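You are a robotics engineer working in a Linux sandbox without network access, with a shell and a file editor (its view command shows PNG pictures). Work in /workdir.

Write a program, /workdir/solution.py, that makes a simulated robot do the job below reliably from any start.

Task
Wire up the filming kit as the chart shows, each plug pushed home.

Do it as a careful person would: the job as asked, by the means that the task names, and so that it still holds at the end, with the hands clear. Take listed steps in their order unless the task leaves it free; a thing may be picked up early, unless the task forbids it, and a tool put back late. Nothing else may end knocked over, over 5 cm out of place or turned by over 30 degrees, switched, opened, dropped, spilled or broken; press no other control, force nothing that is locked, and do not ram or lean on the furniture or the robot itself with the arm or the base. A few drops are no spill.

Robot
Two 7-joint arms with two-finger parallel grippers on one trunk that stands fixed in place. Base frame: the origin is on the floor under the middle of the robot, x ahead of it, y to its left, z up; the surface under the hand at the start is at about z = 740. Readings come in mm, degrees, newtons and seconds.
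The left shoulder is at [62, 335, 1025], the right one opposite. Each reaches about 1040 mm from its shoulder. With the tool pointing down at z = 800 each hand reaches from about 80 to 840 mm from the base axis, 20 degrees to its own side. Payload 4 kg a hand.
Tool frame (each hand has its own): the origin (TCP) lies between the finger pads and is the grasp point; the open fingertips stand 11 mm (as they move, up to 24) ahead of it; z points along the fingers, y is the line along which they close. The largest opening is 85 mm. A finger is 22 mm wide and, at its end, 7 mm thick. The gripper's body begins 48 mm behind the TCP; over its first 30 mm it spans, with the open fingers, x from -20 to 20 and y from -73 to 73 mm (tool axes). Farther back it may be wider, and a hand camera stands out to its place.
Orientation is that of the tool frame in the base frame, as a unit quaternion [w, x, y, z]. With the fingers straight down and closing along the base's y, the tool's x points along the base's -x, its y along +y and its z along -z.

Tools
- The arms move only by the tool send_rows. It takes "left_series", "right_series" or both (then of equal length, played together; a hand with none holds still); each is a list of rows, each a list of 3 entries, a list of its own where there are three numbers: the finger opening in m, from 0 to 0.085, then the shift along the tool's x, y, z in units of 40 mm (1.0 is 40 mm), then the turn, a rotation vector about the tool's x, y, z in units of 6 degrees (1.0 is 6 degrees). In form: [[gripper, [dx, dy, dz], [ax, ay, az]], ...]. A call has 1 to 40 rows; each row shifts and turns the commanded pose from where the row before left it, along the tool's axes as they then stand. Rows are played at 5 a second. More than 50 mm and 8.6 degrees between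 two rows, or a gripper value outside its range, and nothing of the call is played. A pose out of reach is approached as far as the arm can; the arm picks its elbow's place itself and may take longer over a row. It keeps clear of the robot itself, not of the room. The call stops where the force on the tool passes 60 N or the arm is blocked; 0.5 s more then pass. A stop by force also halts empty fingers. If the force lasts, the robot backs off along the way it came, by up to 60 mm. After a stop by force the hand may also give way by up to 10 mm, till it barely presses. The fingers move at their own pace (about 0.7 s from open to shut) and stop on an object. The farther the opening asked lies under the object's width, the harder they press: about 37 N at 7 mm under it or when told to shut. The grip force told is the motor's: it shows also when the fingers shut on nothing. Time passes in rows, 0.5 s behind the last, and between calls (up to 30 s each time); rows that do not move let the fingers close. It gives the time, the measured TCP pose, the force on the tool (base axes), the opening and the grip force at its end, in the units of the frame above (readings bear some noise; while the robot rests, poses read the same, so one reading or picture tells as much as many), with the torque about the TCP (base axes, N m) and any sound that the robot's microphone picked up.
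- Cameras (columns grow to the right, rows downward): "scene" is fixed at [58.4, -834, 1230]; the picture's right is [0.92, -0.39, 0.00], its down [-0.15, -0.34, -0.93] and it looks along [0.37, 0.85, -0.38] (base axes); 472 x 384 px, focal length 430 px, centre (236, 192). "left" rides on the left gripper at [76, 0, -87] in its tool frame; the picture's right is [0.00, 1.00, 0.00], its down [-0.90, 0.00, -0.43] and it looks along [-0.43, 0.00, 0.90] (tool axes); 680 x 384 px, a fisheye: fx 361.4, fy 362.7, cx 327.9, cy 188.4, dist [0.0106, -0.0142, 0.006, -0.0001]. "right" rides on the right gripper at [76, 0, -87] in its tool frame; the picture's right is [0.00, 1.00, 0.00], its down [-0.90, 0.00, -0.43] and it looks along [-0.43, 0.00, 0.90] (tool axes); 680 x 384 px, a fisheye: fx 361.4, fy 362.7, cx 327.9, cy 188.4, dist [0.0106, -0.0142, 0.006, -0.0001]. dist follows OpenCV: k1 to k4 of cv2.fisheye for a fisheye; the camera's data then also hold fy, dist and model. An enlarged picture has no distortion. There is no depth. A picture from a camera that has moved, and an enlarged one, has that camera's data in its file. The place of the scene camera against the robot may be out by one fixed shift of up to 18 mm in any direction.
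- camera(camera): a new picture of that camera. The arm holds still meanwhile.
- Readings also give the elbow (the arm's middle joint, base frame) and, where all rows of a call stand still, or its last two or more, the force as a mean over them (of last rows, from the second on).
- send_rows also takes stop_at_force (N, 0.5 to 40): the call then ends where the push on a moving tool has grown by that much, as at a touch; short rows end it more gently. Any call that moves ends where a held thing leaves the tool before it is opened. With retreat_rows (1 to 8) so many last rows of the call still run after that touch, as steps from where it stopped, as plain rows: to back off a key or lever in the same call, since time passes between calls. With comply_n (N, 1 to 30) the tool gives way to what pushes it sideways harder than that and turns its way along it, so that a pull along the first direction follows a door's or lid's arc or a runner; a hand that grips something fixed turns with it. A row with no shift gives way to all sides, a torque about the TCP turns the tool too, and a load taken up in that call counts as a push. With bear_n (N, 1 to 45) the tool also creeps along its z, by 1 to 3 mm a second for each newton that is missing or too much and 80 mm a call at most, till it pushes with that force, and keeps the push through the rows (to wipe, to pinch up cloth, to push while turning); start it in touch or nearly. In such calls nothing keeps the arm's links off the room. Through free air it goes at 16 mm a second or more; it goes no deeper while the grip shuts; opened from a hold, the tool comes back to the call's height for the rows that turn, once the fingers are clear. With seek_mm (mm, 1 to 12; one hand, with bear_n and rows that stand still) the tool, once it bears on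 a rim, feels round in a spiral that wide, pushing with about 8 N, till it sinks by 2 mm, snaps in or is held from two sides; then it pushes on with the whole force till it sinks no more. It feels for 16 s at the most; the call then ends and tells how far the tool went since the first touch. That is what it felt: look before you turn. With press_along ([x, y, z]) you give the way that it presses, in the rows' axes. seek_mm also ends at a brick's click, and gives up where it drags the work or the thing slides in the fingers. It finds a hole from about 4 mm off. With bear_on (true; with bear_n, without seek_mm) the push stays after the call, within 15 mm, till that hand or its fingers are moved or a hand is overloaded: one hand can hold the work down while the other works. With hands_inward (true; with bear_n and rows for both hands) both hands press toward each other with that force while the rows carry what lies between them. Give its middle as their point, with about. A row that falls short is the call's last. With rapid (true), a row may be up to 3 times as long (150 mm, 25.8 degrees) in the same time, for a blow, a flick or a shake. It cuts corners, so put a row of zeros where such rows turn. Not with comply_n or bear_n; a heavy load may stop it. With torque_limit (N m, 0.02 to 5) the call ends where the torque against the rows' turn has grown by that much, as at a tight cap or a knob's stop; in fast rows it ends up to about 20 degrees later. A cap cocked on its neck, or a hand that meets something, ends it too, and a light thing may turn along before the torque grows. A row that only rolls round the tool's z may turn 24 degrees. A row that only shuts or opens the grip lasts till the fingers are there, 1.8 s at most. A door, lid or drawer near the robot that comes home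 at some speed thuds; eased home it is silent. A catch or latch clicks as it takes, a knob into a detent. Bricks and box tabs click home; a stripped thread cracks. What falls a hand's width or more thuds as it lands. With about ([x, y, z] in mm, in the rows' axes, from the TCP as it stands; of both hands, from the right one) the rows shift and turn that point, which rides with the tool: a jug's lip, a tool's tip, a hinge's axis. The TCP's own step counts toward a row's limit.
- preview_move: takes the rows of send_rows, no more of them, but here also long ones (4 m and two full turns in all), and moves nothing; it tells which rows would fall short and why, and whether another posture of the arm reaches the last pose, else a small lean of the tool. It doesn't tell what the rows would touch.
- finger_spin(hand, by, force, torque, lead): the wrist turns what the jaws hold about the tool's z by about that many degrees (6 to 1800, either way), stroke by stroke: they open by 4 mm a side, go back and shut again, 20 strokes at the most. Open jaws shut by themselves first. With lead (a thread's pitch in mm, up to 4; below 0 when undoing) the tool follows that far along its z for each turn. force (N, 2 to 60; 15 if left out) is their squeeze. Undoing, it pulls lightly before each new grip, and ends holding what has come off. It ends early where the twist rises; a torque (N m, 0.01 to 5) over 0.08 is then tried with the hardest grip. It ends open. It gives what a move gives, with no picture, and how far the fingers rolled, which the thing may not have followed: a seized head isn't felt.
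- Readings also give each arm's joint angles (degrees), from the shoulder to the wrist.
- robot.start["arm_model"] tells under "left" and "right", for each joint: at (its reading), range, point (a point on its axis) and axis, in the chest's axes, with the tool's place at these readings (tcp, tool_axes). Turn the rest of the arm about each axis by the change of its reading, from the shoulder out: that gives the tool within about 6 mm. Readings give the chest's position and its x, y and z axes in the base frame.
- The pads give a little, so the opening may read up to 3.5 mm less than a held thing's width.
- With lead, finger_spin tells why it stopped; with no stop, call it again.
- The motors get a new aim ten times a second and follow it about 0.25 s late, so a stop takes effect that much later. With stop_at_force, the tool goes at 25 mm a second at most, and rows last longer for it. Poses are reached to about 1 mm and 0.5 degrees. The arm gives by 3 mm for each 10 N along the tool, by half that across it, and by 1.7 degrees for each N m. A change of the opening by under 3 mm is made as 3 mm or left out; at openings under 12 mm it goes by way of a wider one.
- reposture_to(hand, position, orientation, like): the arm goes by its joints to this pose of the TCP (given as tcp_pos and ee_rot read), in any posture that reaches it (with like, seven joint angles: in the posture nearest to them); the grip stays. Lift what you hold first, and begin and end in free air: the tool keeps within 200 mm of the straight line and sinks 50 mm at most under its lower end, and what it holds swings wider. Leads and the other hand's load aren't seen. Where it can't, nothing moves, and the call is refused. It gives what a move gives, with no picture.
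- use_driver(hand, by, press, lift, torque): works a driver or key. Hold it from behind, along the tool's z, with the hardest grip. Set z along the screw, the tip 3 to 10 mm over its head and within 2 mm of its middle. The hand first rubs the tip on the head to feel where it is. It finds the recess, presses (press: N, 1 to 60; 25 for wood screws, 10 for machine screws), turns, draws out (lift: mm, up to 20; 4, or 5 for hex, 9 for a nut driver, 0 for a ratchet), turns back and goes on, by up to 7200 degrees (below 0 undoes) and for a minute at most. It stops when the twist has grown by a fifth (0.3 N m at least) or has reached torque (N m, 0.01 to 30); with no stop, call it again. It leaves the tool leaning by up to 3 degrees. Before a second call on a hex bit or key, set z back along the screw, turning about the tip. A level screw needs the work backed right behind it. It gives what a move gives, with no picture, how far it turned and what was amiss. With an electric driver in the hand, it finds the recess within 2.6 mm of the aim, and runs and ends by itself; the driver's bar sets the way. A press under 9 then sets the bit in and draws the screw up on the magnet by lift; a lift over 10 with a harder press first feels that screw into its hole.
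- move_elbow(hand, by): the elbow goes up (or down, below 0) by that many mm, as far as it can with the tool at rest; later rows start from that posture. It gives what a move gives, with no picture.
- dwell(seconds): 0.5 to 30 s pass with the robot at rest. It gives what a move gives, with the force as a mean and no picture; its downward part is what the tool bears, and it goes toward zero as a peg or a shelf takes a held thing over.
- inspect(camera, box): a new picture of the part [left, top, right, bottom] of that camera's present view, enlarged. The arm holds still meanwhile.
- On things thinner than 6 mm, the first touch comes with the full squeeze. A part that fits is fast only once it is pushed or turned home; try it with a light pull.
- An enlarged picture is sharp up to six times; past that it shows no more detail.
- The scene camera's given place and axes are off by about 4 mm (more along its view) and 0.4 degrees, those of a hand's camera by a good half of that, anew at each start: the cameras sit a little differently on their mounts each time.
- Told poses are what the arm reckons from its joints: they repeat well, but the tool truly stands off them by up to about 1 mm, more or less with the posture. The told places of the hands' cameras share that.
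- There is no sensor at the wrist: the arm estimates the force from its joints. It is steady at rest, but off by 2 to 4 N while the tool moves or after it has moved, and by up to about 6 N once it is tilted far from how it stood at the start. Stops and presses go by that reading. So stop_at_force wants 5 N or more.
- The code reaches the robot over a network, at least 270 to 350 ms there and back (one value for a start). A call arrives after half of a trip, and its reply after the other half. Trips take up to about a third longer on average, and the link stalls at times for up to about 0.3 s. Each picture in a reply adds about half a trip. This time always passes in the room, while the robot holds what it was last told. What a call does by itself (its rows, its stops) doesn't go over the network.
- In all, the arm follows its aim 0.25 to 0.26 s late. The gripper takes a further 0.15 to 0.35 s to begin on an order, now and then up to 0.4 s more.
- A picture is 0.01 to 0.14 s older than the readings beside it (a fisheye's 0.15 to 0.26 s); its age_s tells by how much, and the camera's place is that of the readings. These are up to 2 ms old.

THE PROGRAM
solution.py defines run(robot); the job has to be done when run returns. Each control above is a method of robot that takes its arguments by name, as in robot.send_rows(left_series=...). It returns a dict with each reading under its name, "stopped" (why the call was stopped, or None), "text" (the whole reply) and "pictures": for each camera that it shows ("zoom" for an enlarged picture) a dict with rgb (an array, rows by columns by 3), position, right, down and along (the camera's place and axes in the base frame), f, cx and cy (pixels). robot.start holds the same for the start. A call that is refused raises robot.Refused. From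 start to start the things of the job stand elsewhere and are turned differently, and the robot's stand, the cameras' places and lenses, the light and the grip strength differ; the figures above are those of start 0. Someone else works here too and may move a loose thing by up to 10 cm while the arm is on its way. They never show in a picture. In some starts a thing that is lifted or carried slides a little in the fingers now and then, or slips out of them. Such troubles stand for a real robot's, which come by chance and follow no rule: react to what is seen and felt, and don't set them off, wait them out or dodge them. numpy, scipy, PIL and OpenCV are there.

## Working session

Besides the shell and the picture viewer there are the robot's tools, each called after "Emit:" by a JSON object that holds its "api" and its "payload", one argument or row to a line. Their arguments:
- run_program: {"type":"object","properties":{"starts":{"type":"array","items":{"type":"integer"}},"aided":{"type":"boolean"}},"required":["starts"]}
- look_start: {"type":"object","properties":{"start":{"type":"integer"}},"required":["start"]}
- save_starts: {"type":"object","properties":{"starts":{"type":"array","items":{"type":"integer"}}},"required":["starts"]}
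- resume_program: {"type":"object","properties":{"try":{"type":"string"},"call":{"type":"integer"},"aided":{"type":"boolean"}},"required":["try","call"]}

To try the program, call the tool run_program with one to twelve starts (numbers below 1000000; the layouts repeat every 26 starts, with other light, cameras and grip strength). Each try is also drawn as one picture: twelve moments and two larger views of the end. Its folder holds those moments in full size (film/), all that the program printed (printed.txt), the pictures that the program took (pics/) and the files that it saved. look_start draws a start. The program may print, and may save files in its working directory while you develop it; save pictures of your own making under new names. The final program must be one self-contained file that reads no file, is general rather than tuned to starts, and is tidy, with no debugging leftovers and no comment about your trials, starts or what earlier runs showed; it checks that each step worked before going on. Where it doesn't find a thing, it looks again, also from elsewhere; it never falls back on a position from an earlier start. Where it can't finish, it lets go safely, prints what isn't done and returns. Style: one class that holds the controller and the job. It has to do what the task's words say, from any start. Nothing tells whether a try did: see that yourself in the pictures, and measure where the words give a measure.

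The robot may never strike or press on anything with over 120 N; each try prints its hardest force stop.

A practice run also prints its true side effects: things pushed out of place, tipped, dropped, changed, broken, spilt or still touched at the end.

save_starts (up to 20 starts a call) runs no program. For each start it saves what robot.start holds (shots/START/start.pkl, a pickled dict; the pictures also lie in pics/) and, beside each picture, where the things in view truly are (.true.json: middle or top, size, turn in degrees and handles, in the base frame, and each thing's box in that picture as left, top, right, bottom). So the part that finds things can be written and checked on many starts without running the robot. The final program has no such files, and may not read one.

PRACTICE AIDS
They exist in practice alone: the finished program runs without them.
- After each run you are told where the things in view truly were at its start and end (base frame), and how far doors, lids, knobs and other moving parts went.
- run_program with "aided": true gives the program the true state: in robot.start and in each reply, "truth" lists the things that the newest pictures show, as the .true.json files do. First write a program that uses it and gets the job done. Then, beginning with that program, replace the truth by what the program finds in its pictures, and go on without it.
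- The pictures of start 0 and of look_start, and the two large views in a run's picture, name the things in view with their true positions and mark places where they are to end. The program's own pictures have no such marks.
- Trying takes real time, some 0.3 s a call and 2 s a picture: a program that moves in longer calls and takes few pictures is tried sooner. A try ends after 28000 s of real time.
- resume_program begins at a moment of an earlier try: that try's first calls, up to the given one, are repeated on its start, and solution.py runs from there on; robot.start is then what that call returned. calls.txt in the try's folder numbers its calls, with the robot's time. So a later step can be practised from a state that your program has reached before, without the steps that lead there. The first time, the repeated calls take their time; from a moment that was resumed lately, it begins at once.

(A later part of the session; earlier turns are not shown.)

```bash
cd /workdir && ls && wc -l src/* && cat build.sh && cat src/a_head.py
```

```text
build.sh
dev
pics
runs
shots
solution.py
src
start0
v
  167 src/a_head.py
  243 src/b_vis.py
  292 src/c_ctl.py
  363 src/d_job.py
  115 src/e_plug.py
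 1180 total
#!/bin/bash
cd /workdir
python3 - "$@" <<'P'
import sys
s=''.join(open(f'src/{n}.py').read() for n in('a_head','b_vis','c_ctl','d_job')).replace('PLUG_IN\n',open('src/e_plug.py').read())
for f in sys.argv[1:]: s+=open(f).read()
compile(s,'solution.py','exec'); open('solution.py','w').write(s); print(len(s.split('\n')),'lines')
P
"""Wire up the filming kit: both plugs of each lead go into the ports that the chart names.

Lengths are in mm and angles in degrees. A pose is a pair (position, rotation matrix) in the base frame.
A plug's own frame has its origin in the middle of its body, x toward its tip and z up.
"""
from itertools import product
from types import SimpleNamespace

import cv2
import numpy as np
from scipy.ndimage import map_coordinates
from scipy.optimize import least_squares
from scipy.spatial.transform import Rotation

# The kit: its ports from left to right, and the chart.
PORTS = ("LIGHT POWER", "BATTERY LIGHT", "BATTERY SCREEN", "MONITOR POWER", "MONITOR VIDEO",
         "CAMERA VIDEO", "CAMERA MIC", "CAMERA PHONES", "RECEIVER OUT")
CHART = {"yellow": ("CAMERA MIC", "RECEIVER OUT"),
         "red": ("LIGHT POWER", "BATTERY LIGHT"),
         "blue": ("MONITOR VIDEO", "CAMERA VIDEO"),
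         "white": ("BATTERY SCREEN", "MONITOR POWER")}
PLUGS = {"yellow": SimpleNamespace(tip=14.0, wide=12.0, thick=12.0, round=True),
         "red": SimpleNamespace(tip=10.0, wide=12.0, thick=12.0, round=True),
         "blue": SimpleNamespace(tip=9.0, wide=21.0, thick=12.0, round=False),
         "white": SimpleNamespace(tip=6.5, wide=14.0, thick=9.0, round=False)}
HALF_BODY = 15.0                    # half the length of a plug's body
RELIEF = 7.5                        # the thickness of the strain relief behind it
PLATE = np.array([28.0, 18.0])      # the light plate round each port
TABLE_Z = 740.0
PORT_Z = TABLE_Z + 50.0
CABLE = 470.0                       # the least that a lead reaches from its port
KIT_TOP = TABLE_Z + 210.0

# The robot.
SIDE = {"left": 1, "right": -1}
SHOULDER = np.array([60.0, 335.0, 1025.0])
UPPER_ARM, FOREARM, WRIST_TO_TCP = 420.8, 314.3, 309.5
SWIVEL = 40.0                       # how far the elbow is held out to the side
JOINT_STIFFNESS = np.array([800.0] * 4 + [410.0] * 3)   # N m for a radian
FINGER_HEEL = np.array([11.0, 0.0, 24.5])   # lowest corner of the shut fingers, in the tool frame
FINGER_TOE = np.array([-11.0, 0.0, 24.5])   # and their foremost
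TILT = 20.0                         # forward lean of the fingers, which keeps the hand off the devices
AHEAD, LEFT, UP = np.eye(3)

# The way of working.
CLEAR_Z = TABLE_Z + 140.0           # height of the TCP at which an empty hand crosses the leads
CARRY_Z = TABLE_Z + 97.0            # and the least at which it carries a plug
HOVER = 70.0                        # the hand looks at what it is to take from this far above its grasp
SKEWS = (0, -15, 15, -30, 30, -45, 45)      # angles at which fingers may come down over a plug
AIMS = ((0, 0), (0, 0), (0, 2), (0, -2), (2, 0), (-2, 0))   # where a plug feels for the opening, aside and up
GRIP_FORCES = (21, 24, 27)          # the hardest pushes on a plug held by its body
SHOULDER_FORCES = range(10, 50, 4)  # and with the fingers behind its body
SNAG_FORCE = 14.0
MOST_STEPS = 40


# ---------------------------------------------------------------- geometry

def wrap(angle):
    return (angle + 180.0) % 360.0 - 180.0


def turn(axis, angle):
    return Rotation.from_rotvec(np.radians(angle) * np.asarray(axis)).as_matrix()


def turn_between(first, second):
    """The rotation vector from one orientation to another, in the axes of the first."""
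    return np.degrees(Rotation.from_matrix(first.T @ second).as_rotvec())


def tool_axes(yaw, tilt):
    """Fingers down and leaning toward the heading `yaw`, with the camera behind them."""
    return turn(UP, yaw) @ turn(LEFT, 180.0 - tilt)


def heading(axes):
    """The heading of a tool or a plug, told by its y axis."""
    return np.degrees(np.arctan2(-axes[0, 1], axes[1, 1]))


def pitch_of(axes):
    """How far a plug points downward."""
    return -np.degrees(np.arcsin(axes[2, 0]))


def resting(colour, place, yaw, pitch):
    """The pose of a plug on the table at a place: flat, unless its pitch shows that one end is propped up."""
    pitch *= abs(pitch) > 6
    level = TABLE_Z + PLUGS[colour].thick / 2 + HALF_BODY * abs(np.sin(np.radians(pitch)))
    return np.r_[place[:2], level], turn(UP, yaw) @ turn(LEFT, pitch)


def compose(outer, inner):
    return outer[0] + outer[1] @ inner[0], outer[1] @ inner[1]


def invert(pose):
    return -pose[1].T @ pose[0], pose[1].T


def shifted(pose, shift):
    return pose[0] + shift, pose[1]


def between(first, second, swing, step=35.0):
    """Poses from first to second, a row apart, the heading changing by `swing` on the way."""
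    lean = turn_between(first[1], turn(UP, -swing) @ second[1])
    shift = second[0] - first[0]
    count = int(max(1, np.linalg.norm(shift) / step + 1, (abs(swing) + np.linalg.norm(lean)) / 8.0 + 1))
    return [(first[0] + shift * part, turn(UP, swing * part) @ first[1] @ turn(lean, part))
            for part in np.arange(1, count + 1) / count]


def dragged(end, start, shift, length):
    """Where the end of a cable of that length comes to lie when its start is drawn straight across the table."""
    for part in np.linspace(0, 1, 12):
        cable = (end - start - part * shift) * [1, 1, 0]
        end = end - cable * max(0.0, 1 - length / (np.linalg.norm(cable) + 1e-6))
    return end


def elbow_place(hand, wrist, leeway=0.0):
    """The elbow, held out to the side, for a place of the wrist; None if that is too near or too far."""
    shoulder = SHOULDER * [1, SIDE[hand], 1]
    span = np.linalg.norm(wrist - shoulder)
    if not 262.0 - 8 * leeway < span < 712.0 + 8 * leeway:
        return None
    along = (wrist - shoulder) / span
    above = (UP - along[2] * along) / np.sqrt(1 - along[2] ** 2)
    run = (UPPER_ARM ** 2 - FOREARM ** 2 + span ** 2) / (2 * span)
    return shoulder + run * along + np.sqrt(UPPER_ARM ** 2 - run ** 2) * turn(along, -SIDE[hand] * SWIVEL) @ above


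def posture(hand, pose, leeway=0.0):
    """Joint angles at a pose, with the elbow out and the wrist bent back; None if the arm can't be so.

    With a leeway of 1 it may come nearer to its limits.
    """
    side, wrist = SIDE[hand], pose[0] - pose[1][:, 2] * WRIST_TO_TCP
    elbow = elbow_place(hand, wrist, leeway)
    if elbow is None:
        return None
    upper, fore = (elbow - SHOULDER * [1, side, 1]) / UPPER_ARM, (wrist - elbow) / FOREARM
    hinge = np.cross(upper, fore)
    bend = np.degrees(np.arctan2(np.linalg.norm(hinge), upper @ fore))
    hinge /= np.linalg.norm(hinge)
    upper_axes, fore_axes = (np.c_[np.cross(hinge, link), hinge, link] for link in (upper, fore))
    top = Rotation.from_matrix(upper_axes).as_euler("ZYZ", degrees=True)
    end = Rotation.from_matrix(fore_axes.T @ pose[1] * [-1, -1, 1]).as_euler("ZYZ", degrees=True)
    joints = np.array([-side * top[0], top[1], side * top[2], bend,
                       wrap(side * end[0] + 180), -end[1], wrap(side * end[2] + 180)])
    free = abs(joints[4]) < 166 + 6 * leeway and -111 - 4 * leeway < joints[5] < -10 and abs(joints[6]) < 160 + 10 * leeway
    return joints if free else None


def hand_boxes(opening):
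    """The fingers, their links, the gripper's body and the camera as boxes (low, high) in the tool frame."""
    pad = opening / 2 + 8.0
    slabs = ((11, pad, -12, 24.5), (14, pad + 23, -35, -15), (20, 35, -75, -15), (14, 60, -50, -35),
             (14, 70, -80, -50), (40, 45, -200, -70))
    return np.array([((-x, -y, back), (x, y, front)) for x, y, back, front in slabs]
                    + [((40, -30, -125), (104, 30, -68))], float)


def hand_corners(opening):
    return np.array([corner for box in hand_boxes(opening) for corner in product(*box.T)])
```

```bash
cd /workdir && cat src/b_vis.py
```

```text
# ---------------------------------------------------------------- pictures

def make_view(picture):
    return SimpleNamespace(rgb=picture["rgb"], eye=np.array(picture["position"], float), focal=picture["f"],
                           axes=np.array([picture["right"], picture["down"], picture["along"]], float).T,
                           centre=np.array([picture["cx"], picture["cy"]], float))


def project(view, points):
    seen = (np.asarray(points, float) - view.eye) @ view.axes
    return seen[..., :2] / np.maximum(seen[..., 2:], 1e-3) * view.focal + view.centre


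def back_project(view, pixels, axis, level):
    """Where the rays of these pixels meet the plane on which coordinate `axis` equals `level`."""
    flat = (np.asarray(pixels, float) - view.centre) / view.focal
    rays = np.concatenate([flat, np.ones_like(flat[..., :1])], -1) @ view.axes.T
    return view.eye + rays * (level - view.eye[axis]) / rays[..., axis:axis + 1]


def at_level(view, point, level):
    """A point moved along its ray to a known height, since one picture tells distances only roughly."""
    return back_project(view, project(view, point), 2, level)


def find_edges(image, pixels, normals, reach):
    """For each pixel, the steepest drop of the image within `reach` along its normal: (places, drops)."""
    steps = np.arange(-reach, reach, 0.5)
    lines = pixels[:, None] + steps[None, :, None] * normals[:, None]
    profile = map_coordinates(image, [lines[..., 1], lines[..., 0]], order=1, mode="nearest")
    gap = max(2, int(reach / 4))
    drops, steps = profile[:, :-gap] - profile[:, gap:], (steps[:-gap] + steps[gap:]) / 2
    top = drops.max(1)
    weights = np.maximum(drops - 0.5 * top[:, None], 0) + 1e-9
    weights *= np.abs(steps - steps[drops.argmax(1)][:, None]) <= gap / 2 + 1.5
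    return pixels + ((weights * steps).sum(1) / weights.sum(1))[:, None] * normals, top


def fit_outline(views, images, outline, pose, spread, reaches):
    """Fit a thing's pose so that its outline lies on the edges of the images.

    `outline(view, pose)` gives points in the thing's frame and their outward normals in the picture; `spread`
    tells how far it may lie off `pose`, along and about its own axes. Gives the pose and the share that fits.
    """
    def moved(change):
        return compose(pose, (change[:3], turn(change[3:], 1.0)))

    def misses(change):
        place, axes = moved(change)
        return np.concatenate([((project(view, place + points @ axes.T) - edges) * normals).sum(1) / scale
                               for view, scale, points, normals, edges in matches])

    def cost(change):
        miss = misses(change) / (reach / 6)
        return np.r_[np.sign(miss) * np.sqrt(np.log1p(miss ** 2)), 2 * change / np.asarray(spread)]

    change = np.zeros(6)
    for reach in reaches:
        place, axes = moved(change)
        matches, sought = [], 0
        for view, image in zip(views, images):
            scale = view.focal / np.linalg.norm(place - view.eye)
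            points, normals = outline(view, (place, axes))
            edges, drops = find_edges(image, project(view, place + points @ axes.T), normals, max(reach * scale, 3))
            clear = drops > 0.04
            matches.append((view, scale, points[clear], normals[clear], edges[clear]))
            sought += len(points)
        change = least_squares(cost, change, method="lm", max_nfev=200).x
    return moved(change), np.sum(np.abs(misses(change)) < 0.25) / max(sought, 1)


def find_plates(view):
    """The middles of the port plates in a picture: light rectangles of the right size at the ports' height."""
    grey = cv2.GaussianBlur(cv2.cvtColor(view.rgb, cv2.COLOR_RGB2GRAY), (0, 0), 0.6)
    found = []
    for level in (60, 75, 90, 110, 135, 160):
        for contour in cv2.findContours((grey > level).astype(np.uint8), cv2.RETR_LIST, cv2.CHAIN_APPROX_NONE)[0]:
            pixels = contour[:, 0].astype(float)
            cut = pixels.min() < 1 or np.any(pixels.max(0) > np.array(grey.shape[::-1]) - 2)
            if cut or len(pixels) < 24 or cv2.contourArea(contour, True) > 0:
                continue
            face = back_project(view, pixels.mean(0), 2, PORT_Z)[0]
            if face < view.eye[0] + 40:
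                continue
            rim = back_project(view, pixels, 0, face)[:, 1:]
            size = np.ptp(rim, axis=0)
            if np.all(np.abs(size / PLATE - 1) < 0.22) and cv2.contourArea(np.float32(rim)) > 0.83 * size.prod():
                found.append(np.r_[face, rim.min(0) + size / 2])
    return found


def merge(points, radius):
    """One point for each cluster of points."""
    merged = []
    while points:
        near = [np.linalg.norm(point - points[0]) < radius for point in points]
        merged.append(np.median([point for point, close in zip(points, near) if close], axis=0))
        points = [point for point, close in zip(points, near) if not close]
    return merged


def fit_plate(views, middle):
    """The middle of a port's plate, and the share of its rim that fits."""
    def rim(view, pose):
        points, outward = [], []
        for sign, (this, other) in product((-1, 1), ((0, 1), (1, 0))):
            for along in np.linspace(-1, 1, 20) * (PLATE[other] / 2 - 3):
                outward.append(sign * (LEFT, UP)[this])
                points.append(outward[-1] * PLATE[this] / 2 + along * (LEFT, UP)[other])
        points = np.array(points)
        tangents = project(view, pose[0] + points + np.cross(AHEAD, outward)) - project(view, pose[0] + points)
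        normals = tangents[:, ::-1] * [1, -1]
        return points, normals / np.linalg.norm(normals, axis=1)[:, None]

    images = [cv2.GaussianBlur(np.float32(cv2.cvtColor(view.rgb, cv2.COLOR_RGB2GRAY)) / 255, (0, 0), 1.0)
              for view in views]
    pose, share = fit_outline(views, images, rim, (middle, np.eye(3)), (8, 8, 8, 0.3, 0.3, 0.3), (4, 2.5, 1.2, 0.6))
    return pose[0], share


def plug_solids(colour):
    """Points whose convex hulls are a plug's body, its strain relief, and what may hide the edges of these."""
    def ring(along, radius):
        angles = np.arange(24) * np.pi / 12
        return np.c_[np.full(24, along), radius * np.cos(angles), radius * np.sin(angles)]

    kind = PLUGS[colour]
    if kind.round:
        radius = kind.wide / 2 - 0.05
        body = np.vstack([ring(HALF_BODY, radius), ring(0.8 - HALF_BODY, radius), ring(-HALF_BODY, radius - 0.8)])
    else:
        ball = np.array(list(product(range(3), repeat=3))[1:], float)
        corner = [HALF_BODY, kind.wide / 2, kind.thick / 2] + 1.5 * (ball / np.linalg.norm(ball, axis=1)[:, None] - 1)
        body = np.vstack([corner * signs for signs in product((-1, 1), repeat=3)])
    solids = [body, np.vstack([ring(-15, RELIEF / 2), ring(-25, 3.0)]), np.vstack([ring(-25, 2.6), ring(-45, 4.5)])]
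    if colour == "white":
        solids.append(np.array(list(product((HALF_BODY, HALF_BODY + kind.tip), (-4.2, 4.2), (-1.3, 1.3)))))
    return solids


def fit_plug(views, colour, pose, spread, gripped=False):
    """A plug's pose from its silhouette, and the share of the silhouette that fits."""
    solids = plug_solids(colour)

    def silhouette(view, pose):
        scale = view.focal / np.linalg.norm(pose[0] - view.eye)
        pixels = [np.float32(project(view, pose[0] + solid @ pose[1].T)) for solid in solids]
        hulls = [cv2.convexHull(part, returnPoints=False)[:, 0] for part in pixels]
        points, normals = [], []
        for part in (0, 1):
            loop = np.r_[hulls[part], hulls[part][0]]
            sides = np.diff(pixels[part][loop], axis=0)
            lengths = np.linalg.norm(sides, axis=1) + 1e-9
            runs = np.r_[0, np.cumsum(lengths)]
            for run in np.arange(0.3 * scale, runs[-1], 0.7 * scale):
                side = np.searchsorted(runs, run) - 1
                share = (run - runs[side]) / lengths[side]
                pixel = pixels[part][loop[side]] + share * sides[side]
                point = solids[part][loop[side]] * (1 - share) + solids[part][loop[side + 1]] * share
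                normal = sides[side, ::-1] * [1, -1] / lengths[side]
                covered = any(cv2.pointPolygonTest(pixels[other][hulls[other]], pixel.tolist(), True) > -0.5 * scale
                              for other in range(len(solids)) if other != part)
                in_pads = gripped and part == 0 and abs(normal[0]) > 0.7 and abs(point[0]) < HALF_BODY - 2
                if not (covered or in_pads):
                    points.append(point)
                    normals.append(normal)
        return np.reshape(points, (-1, 3)), np.reshape(normals, (-1, 2))

    def tint(view):
        red, green, blue = np.moveaxis(cv2.GaussianBlur(np.float32(view.rgb), (0, 0), 1.0), -1, 0)
        return {"red": (red - np.maximum(green, blue)) / (red + 25),
                "yellow": (np.minimum(red, 1.3 * green) - blue) / (red + 25),
                "blue": (blue - red) / (blue + 25),
                "white": red / (128 if gripped else 255)}[colour]

    return fit_outline(views, [tint(view) for view in views], silhouette, pose, spread, (4, 2.5, 1.5, 0.8, 0.5))


def map_table(view, low, high, level, bare):
    """A plan of the table between two corners, a pixel a mm, telling where each lead's colour shows.

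    `bare` is the box (low and high corner) in which the table's own colour is sampled.
    """
    low, high = np.floor(low), np.ceil(high)
    xs, ys = np.meshgrid(np.arange(low[0], high[0]), np.arange(low[1], high[1]), indexing="ij")
    pixels = np.float32(project(view, np.dstack([xs, ys, np.full_like(xs, level)])))
    blur = max(0.5, 0.4 * view.focal / (view.eye[2] - level))
    plan = cv2.remap(cv2.GaussianBlur(np.float32(view.rgb), (0, 0), blur), pixels, None, cv2.INTER_LINEAR) + 1
    lit = plan.max(2) > 50
    sample = lit & (xs > bare[0][0]) & (xs < bare[1][0]) & (ys > bare[0][1]) & (ys < bare[1][1])
    usual = np.median(plan[sample] if sample.sum() > 200 else plan.reshape(-1, 3), axis=0)
    red, green, blue = np.moveaxis(plan / usual, -1, 0)
    table = lit & (np.abs(red / blue - 1) < 0.13) & (np.abs(green / blue - 1) < 0.1) & (green > 0.5)
    shade = np.inf
    for _ in range(2):
        table &= green < 1.1 * shade
        total, count = (cv2.GaussianBlur(np.float32(layer), (0, 0), 18) + 0.02 for layer in (green * table, table))
        shade = total / count
    pale = (red > 1.04 * blue) | (plan.min(2) > 225)
    leads = {"red": (green < 0.62 * red) & (blue > 0.6 * green) & (red > 0.35),
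             "yellow": (blue < 0.66 * red) & (blue < 0.7 * green) & (green > 0.62 * red) & (red > 0.45),
             "blue": (red < 0.7 * blue) & (blue > 0.3),
             "white": (green > 1.1 * shade) & (blue > 1.02 * shade) & pale & (red < 1.4 * blue)}
    return SimpleNamespace(low=low, eye=view.eye, leads=leads, table=table)


def look_up(plan, layer, points):
    """A layer of a plan at base-frame points; 0 off the plan."""
    cells = np.moveaxis(np.asarray(points)[..., :2] - plan.low, -1, 0)
    return map_coordinates(layer, cells.reshape(2, -1), np.float32, order=1).reshape(cells.shape[1:])


def find_plugs(plan, colour):
    """The plugs of one colour on a plan, best first: a body of the right size with a cable at one end."""
    kind, own = PLUGS[colour], plan.leads[colour]
    others = np.any([mask for name, mask in plan.leads.items() if name != colour], axis=0)
    others = cv2.dilate(np.uint8(others), np.ones((3, 3))) > 0
    shown = cv2.GaussianBlur(np.float32(np.where(own, 1.0, 0.5 * others)), (0, 0), 0.8)
    cells = np.argwhere(cv2.blur(shown * (cv2.blur(np.float32(own), (15, 15)) > 0.15), (7, 7)) > 0.6)
    cells = cells[cells.sum(1) % 2 == 0] + plan.low
    edge = kind.wide / 2
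    features = ((1.0, product(np.linspace(-12, 12, 7), (2 - edge, 0, edge - 2))),
                (0.6, product((-19, -23, -27), (0,))),
                (-0.5, product((-9, 0, 9), (-edge - 4.5, edge + 4.5))),
                (-0.4, product((-24, -29), (-7.5, 7.5))),
                (-0.6, product((19, 23, 27) if colour != "white" else (26, 29), (-2, 0, 2))))
    features = [(weight, np.array(list(spots), float)) for weight, spots in features]
    yaws = np.arange(-180, 180, 7.5)
    scores = np.zeros((len(cells), len(yaws)))
    for index, yaw in enumerate(yaws if len(cells) else ()):
        axes = turn(UP, yaw)[:2, :2]
        for weight, spots in features:
            scores[:, index] += weight * look_up(plan, shown, cells[:, None] + spots @ axes.T).mean(1) / 1.6
    plugs = []
    while scores.size and scores.max() > 0.7:
        cell, index = np.unravel_index(scores.argmax(), scores.shape)
        place = np.r_[cells[cell], TABLE_Z + kind.thick / 2]
        plugs.append(SimpleNamespace(colour=colour, pose=(place, turn(UP, yaws[index])), score=scores.max()))
        apart = (cells - cells[cell]) @ plugs[-1].pose[1][:2, :2]
        scores[(np.abs(apart[:, 0] + 10) < 34) & (np.abs(apart[:, 1]) < edge + 3)] = 0
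    return plugs
```

```bash
cd /workdir && cat src/c_ctl.py
```

```text
# ---------------------------------------------------------------- the controller and the job

class Setback(Exception):
    """A step did not work; the hand lets go and the job looks at the table again."""


class Wiring:
    def __init__(self, robot):
        self.robot = robot
        self.reply = robot.start
        self.aim = {hand: self.pose(hand) for hand in SIDE}
        self.opening = dict.fromkeys(SIDE, 85.0)
        self.lens = {hand: make_view(robot.start["pictures"][hand]) for hand in SIDE}
        self.mount = {hand: compose(invert(self.pose(hand)), (lens.eye, lens.axes)) for hand, lens in self.lens.items()}
        self.face = self.middle = self.edge = None      # x of the devices' fronts, y of the kit, x of the table's edge
        self.ports = {}         # port: its place, as surveyed
        self.sighted = {}       # (hand, port): its place as that hand's camera sees it from close by
        self.seated = {}        # port: the plug in it (its colour, the hand, where that held it, whether it is home)
        self.snapped = False    # whether a plug was heard to snap in
        self.failures = []      # (colour, place) of each take that came to nothing

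    # ------------------------------------------------------------ moving

    def pose(self, hand):
        w, x, y, z = self.reply[hand + "_ee_rot"]
        return np.array(self.reply[hand + "_tcp_pos"], float), Rotation.from_quat([x, y, z, w]).as_matrix()

    def width(self, hand):
        return self.reply[hand + "_width"]

    def play(self, hand, poses, **options):
        """One call that takes the hand through the poses, one a row."""
        rows = []
        for pose in poses:
            place, axes = self.aim[hand]
            rows.append([self.opening[hand] / 1000, (axes.T @ (pose[0] - place) / 40).tolist(),
                         (turn_between(axes, pose[1]) / 6).tolist()])
            self.aim[hand] = pose
        self.reply = self.robot.send_rows(**{hand + "_series": rows}, **options)
        self.snapped |= "snap" in (self.reply.get("heard") or "")
        if self.reply["stopped"]:
            self.aim[hand] = self.pose(hand)

    def follow(self, hand, poses, **options):
        """Go along the poses through free air. Tells whether the hand got to the last of them."""
        for first in range(0, len(poses), 40):
            self.play(hand, poses[first:first + 40], **options)
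            (place, axes), (true_place, true_axes) = self.aim[hand], self.pose(hand)
            shift, twist = true_place - place, turn_between(axes, true_axes)
            if self.reply["stopped"] or np.linalg.norm(shift) > 4 or np.linalg.norm(twist) > 2.5:
                self.aim[hand] = self.pose(hand)
                return False
            self.aim[hand] = place + 0.3 * shift, axes @ turn(twist, 0.3)
        return True

    def move(self, hand, pose, step=35.0, **options):
        """Go straight to a pose nearby."""
        swing = wrap(heading(pose[1]) - heading(self.aim[hand][1]))
        return self.follow(hand, between(self.aim[hand], pose, swing, step), **options)

    def grip(self, hand, opening):
        self.opening[hand] = min(opening, 85.0)
        self.play(hand, [self.aim[hand]])

    def reposture(self, hand):
        """Bring an arm, high over its own side, into the posture in which its wrist has the most room."""
        for attempt in range(2):
            for x, y, z in product((420, 520, 340), (300, 420, 200), (1130, 1220)):
                pose = np.array([x, SIDE[hand] * y, z], float), tool_axes(0, 10)
                *vector, scalar = Rotation.from_matrix(pose[1]).as_quat().tolist()
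                try:
                    self.reply = self.robot.reposture_to(hand=hand, position=pose[0].tolist(), orientation=[scalar, *vector],
                                                         like=posture(hand, pose, 1.0).tolist())
                except self.robot.Refused:
                    continue
                self.aim[hand] = self.pose(hand)
                return
            self.move(hand, (np.array([480.0, SIDE[hand] * 330.0, 1150.0]), self.aim[hand][1]))
        raise Setback(f"the {hand} arm found no way into its working posture")

    def spread_elbow(self, hand):
        """Bring the elbow back out to the side, where the wrist has room to turn."""
        place, axes = self.pose(hand)
        elbow = elbow_place(hand, place - axes[:, 2] * WRIST_TO_TCP)
        if elbow is not None and self.reply[hand + "_elbow"][2] > elbow[2] + 30:
            self.reply = self.robot.move_elbow(hand=hand, by=float(elbow[2] - self.reply[hand + "_elbow"][2]))
            self.aim[hand] = self.pose(hand)

    def off_devices(self, pose, opening, margin=4.0):
        corners = pose[0] + hand_corners(opening) @ pose[1].T
        return not np.any((corners[:, 0] > self.face - margin) & (corners[:, 2] < KIT_TOP))

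    def off_seated(self, pose, opening):
        """Whether the hand can come down to this pose without meeting a seated plug or the start of its cable."""
        if not self.seated:
            return True
        shadow = np.array([self.ports[port] - [back, 0, down] for port in self.seated
                           for back in range(5, 70, 10) for down in range(-5, 50, 10)])
        local, boxes = ((shadow - pose[0]) @ pose[1])[:, None], hand_boxes(opening)
        return not np.any(np.all((local > boxes[:, 0] - 11) & (local < boxes[:, 1] + 11), axis=2))

    def route(self, hand, start, goal, margin, most_swing=360.0):
        """Poses from start to goal that the arm can follow, `margin` off the devices; None if there are none."""
        def passable(poses):
            last = posture(hand, start, 1.0)
            for pose in poses:
                joints = posture(hand, pose, 1.0)
                if joints is None or (last is not None and np.abs(joints - last)[4:].max() > 90):
                    return False
                last = joints
            least = min(margin, *(self.face - (end[0] + corners @ end[1].T)[:, 0].max() for end in (start, goal)))
            return all(self.off_devices(pose, self.opening[hand], least - 1) for pose in poses)

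        corners = hand_corners(self.opening[hand])
        short = wrap(heading(goal[1]) - heading(start[1]))
        swings = [swing for swing in (short, short - 360 * np.sign(short)) if abs(swing) <= most_swing]
        for rise, swing in product((0, 70, 150), swings):
            direct = between(start, goal, swing)
            if rise == 0 and passable(direct):
                return direct
            for back, along, part in product((130, 170, 100, 220), (0.5, 0, 1), (0.5, 1, 0)):
                y = start[0][1] + along * (goal[0][1] - start[0][1])
                via = (np.array([self.face - back, y, max(start[0][2], goal[0][2]) + rise]),
                       turn(UP, swing * part) @ start[1])
                poses = between(start, via, swing * part) + between(via, goal, swing * (1 - part))
                if passable(poses):
                    return poses
        return None

    def rest_pose(self, hand):
        return np.array([400.0, SIDE[hand] * 470.0, 1100.0]), tool_axes(0, 0)

    def travel(self, hand, goal, opening=None):
        """Take the empty hand to a pose: up, across above the leads, and down."""
        if opening is not None:
            self.opening[hand] = min(opening, 85.0)
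        for last_try in (False, True):
            start = self.aim[hand]
            level = CLEAR_Z if np.linalg.norm((goal[0] - start[0])[:2]) > 40 else 0.0
            start_top, goal_top = (shifted(end, UP * max(0.0, level - end[0][2])) for end in (start, goal))
            across = self.route(hand, start_top, goal_top, 25.0)
            if across and self.follow(hand, between(start, start_top, 0) + across + between(goal_top, goal, 0)):
                return
            if last_try:
                raise Setback(f"the {hand} arm did not get there")
            self.move(hand, shifted(self.aim[hand], UP * max(0.0, KIT_TOP + 100 - self.aim[hand][0][2])))
            self.reposture(hand)

    def make_room(self, hand, *places):
        """Send the other arm to rest if this hand is to work near it."""
        other = "left" if hand == "right" else "right"
        nearest = max(SIDE[other] * place[1] for place in places)
        here, rest = self.aim[other][0], self.rest_pose(other)
        if SIDE[other] * here[1] - nearest < 380 and np.linalg.norm(here - rest[0]) > 30:
            self.travel(other, rest)

    def carry_route(self, hand, colour, goal):
        """Poses that lift a lead's end, take it across and lower it; None if there are none.

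        The longer the way, the higher it goes, so that the cable peels off the table and does not sweep it.
        """
        start = self.aim[hand]
        highest = np.clip(TABLE_Z + 0.55 * np.linalg.norm(goal[0] - start[0]), CARRY_Z, CARRY_Z + 130)
        for level in (highest, (highest + CARRY_Z) / 2, CARRY_Z):
            start_top, goal_top = (shifted(end, UP * max(0.0, level - end[0][2])) for end in (start, goal))
            if level == CARRY_Z or self.within_cable(colour, start_top[0], 30):
                across = self.route(hand, start_top, goal_top, 60.0, most_swing=215.0)
                if across:
                    return between(start, start_top, 0) + across + between(goal_top, goal, 0)
        return None

    def carry(self, hand, colour, goal):
        poses = self.carry_route(hand, colour, goal)
        if not poses:
            raise Setback("no way to carry it there")
        if not self.follow(hand, poses, stop_at_force=SNAG_FORCE):
            raise Setback(f"the carry ended early ({self.reply['stopped']})")

    def let_go(self, hand):
        """Set down whatever the hand may hold, open it and raise it."""
        if self.opening[hand] == 0:
            if self.width(hand) > 2:
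                place, axes = self.aim[hand] = self.pose(hand)
                if place[2] > PORT_Z:
                    self.move(hand, (np.r_[min(place[0], self.face - 120), place[1:]], axes), stop_at_force=SNAG_FORCE)
                place, axes = self.aim[hand]
                drop = (place + axes @ FINGER_HEEL)[2] - TABLE_Z - 2
                self.move(hand, shifted(self.aim[hand], -UP * drop), stop_at_force=8)
            self.grip(hand, self.width(hand) + 12)
        self.move(hand, shifted(self.aim[hand], UP * max(0.0, CLEAR_Z - self.aim[hand][0][2])), step=20)

    # ------------------------------------------------------------ looking

    def zoom(self, hand, point, radius):
        """An enlarged picture from a hand's camera of what lies within `radius` of a point."""
        eye, axes = compose(self.pose(hand), self.mount[hand])
        seen, lens = (point - eye) @ axes, self.lens[hand]
        off_axis = np.hypot(seen[0], seen[1]) + 1e-6
        pixel = lens.centre + lens.focal * np.arctan2(off_axis, seen[2]) * seen[:2] / off_axis
        size = np.array(lens.rgb.shape[1::-1])
        half = int(min(lens.focal * np.arctan(radius / np.linalg.norm(seen)), size[1] / 2))
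        pixel = np.clip(pixel, half, size - half).astype(int)
        return self.enlarge(hand, [*(pixel - half), *(pixel + half)])

    def enlarge(self, hand, box):
        return make_view(self.robot.inspect(camera=hand, box=[int(side) for side in box])["pictures"]["zoom"])

    def wide_view(self, hand):
        rows, columns = self.lens[hand].rgb.shape[:2]
        return self.enlarge(hand, [0.09 * columns, 0, 0.88 * columns, rows])

    def survey(self):
        """Find the row of ports. They are told apart by their order."""
        self.face, plates = 10000.0, []
        for x, y in ((400, 230), (470, 300), (470, 170), (380, 380)):
            for hand, side in SIDE.items():
                self.travel(hand, (np.array([x, side * y, 1040.0]), tool_axes(0, 22)))
                view = self.wide_view(hand)
                plates += [place for place in merge(find_plates(view), 12) if fit_plate([view], place)[1] > 0.6]
            face = np.median([plate[0] for plate in plates]) if plates else 0.0
            row = merge([np.array([face, plate[1], PORT_Z]) for plate in plates if abs(plate[0] - face) < 20], 22)
            if len(row) == len(PORTS):
                self.ports = dict(zip(PORTS, sorted(row, key=lambda place: -place[1])))
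                self.face, self.middle, self.edge = face, np.mean([place[1] for place in row]), face - 280
                return True
        return False

    def plan_of(self, view, low, high, level):
        bare = (self.edge + 15, self.middle - 500), (self.face - 30, self.middle + 500)
        return map_table(view, np.maximum(low, (self.edge - 60, -np.inf)), np.minimum(high, (self.face + 8, np.inf)),
                         level, bare)

    def loose_plugs(self, plan, colour):
        """The plugs of a colour on a plan that lie on the table and are not seated ones."""
        homes = [self.ports[port] - AHEAD * HALF_BODY for port in CHART[colour] if port in self.seated]
        ghosts = [plan.eye + (home - plan.eye) * (TABLE_Z + 5 - plan.eye[2]) / (PORT_Z - plan.eye[2]) for home in homes]
        plugs = [plug for plug in find_plugs(plan, colour)
                 if all(np.linalg.norm(plug.pose[0] - ghost) > 25 for ghost in ghosts)]
        for plug in plugs:
            plug.plan = plan
        return plugs

    def overview(self, stray):
        """Plans of both halves of the table, from viewpoints shifted by `stray`."""
        plans = []
        for hand in sorted(SIDE, key=lambda hand: SIDE[hand] * (self.aim[hand][0][1] - self.middle)):
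            place = np.array([self.face - 140, self.middle + SIDE[hand] * 230, 1090.0]) + stray
            self.travel(hand, (place, tool_axes(0, 0)), 85)
            if self.reply[hand + "_joint angles"][5] > 0:
                self.reposture(hand)
                self.travel(hand, (place, tool_axes(0, 0)))
            plans.append(self.plan_of(self.wide_view(hand), (-np.inf, place[1] - 390), (np.inf, place[1] + 390), TABLE_Z + 5))
        self.edge = np.mean([plan.low[0] + np.argmax(plan.table.mean(1) > 0.5) for plan in plans])
        for plan in plans:
            self.trim(plan)
        return plans

    def trim(self, plan):
        """Strike from a plan what lies beyond the table's edge."""
        for mask in plan.leads.values():
            mask[:max(0, int(self.edge + 2 - plan.low[0]))] = False

    def port_view(self, place):
        """The tool's pose from which the camera sees a place along the same ray as it sees a held plug.

        The errors of the camera's mount then shift port and plug alike, and cancel.
        """
        return place + [-40, 0, 43], tool_axes(0, TILT)

    def sight_port(self, hand, port):
        """Measure a port with the camera of the hand that is to plug it."""
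        if (hand, port) not in self.sighted:
            place = self.ports[port]
            self.travel(hand, self.port_view(place), 50)
            view = self.zoom(hand, place, 36)
            seen = [plate for plate in merge(find_plates(view), 12) if abs(plate[1] - place[1]) < 15]
            place, share = fit_plate([view], seen[0] if seen else place)
            if share < 0.6:
                raise Setback(f"{port} is not in plain sight")
            self.sighted[hand, port] = at_level(view, place, PORT_Z)

    def gap_at(self, hand, port, colour):
        """How far the plug in a port stands off its plate; None if no plug shows there."""
        home = self.sighted[hand, port] - AHEAD * HALF_BODY
        view = self.zoom(hand, home - AHEAD * 5, 42)
        (place, axes), share = max((fit_plug([view], colour, (home - AHEAD * gap, np.eye(3)), (4, 2, 3, 1, 2, 4))
                                    for gap in (0, 5, 10)), key=lambda fit: fit[1])
        if share < 0.45:
            return None
        return self.sighted[hand, port][0] - at_level(view, place + axes[:, 0] * HALF_BODY, PORT_Z)[0]
```

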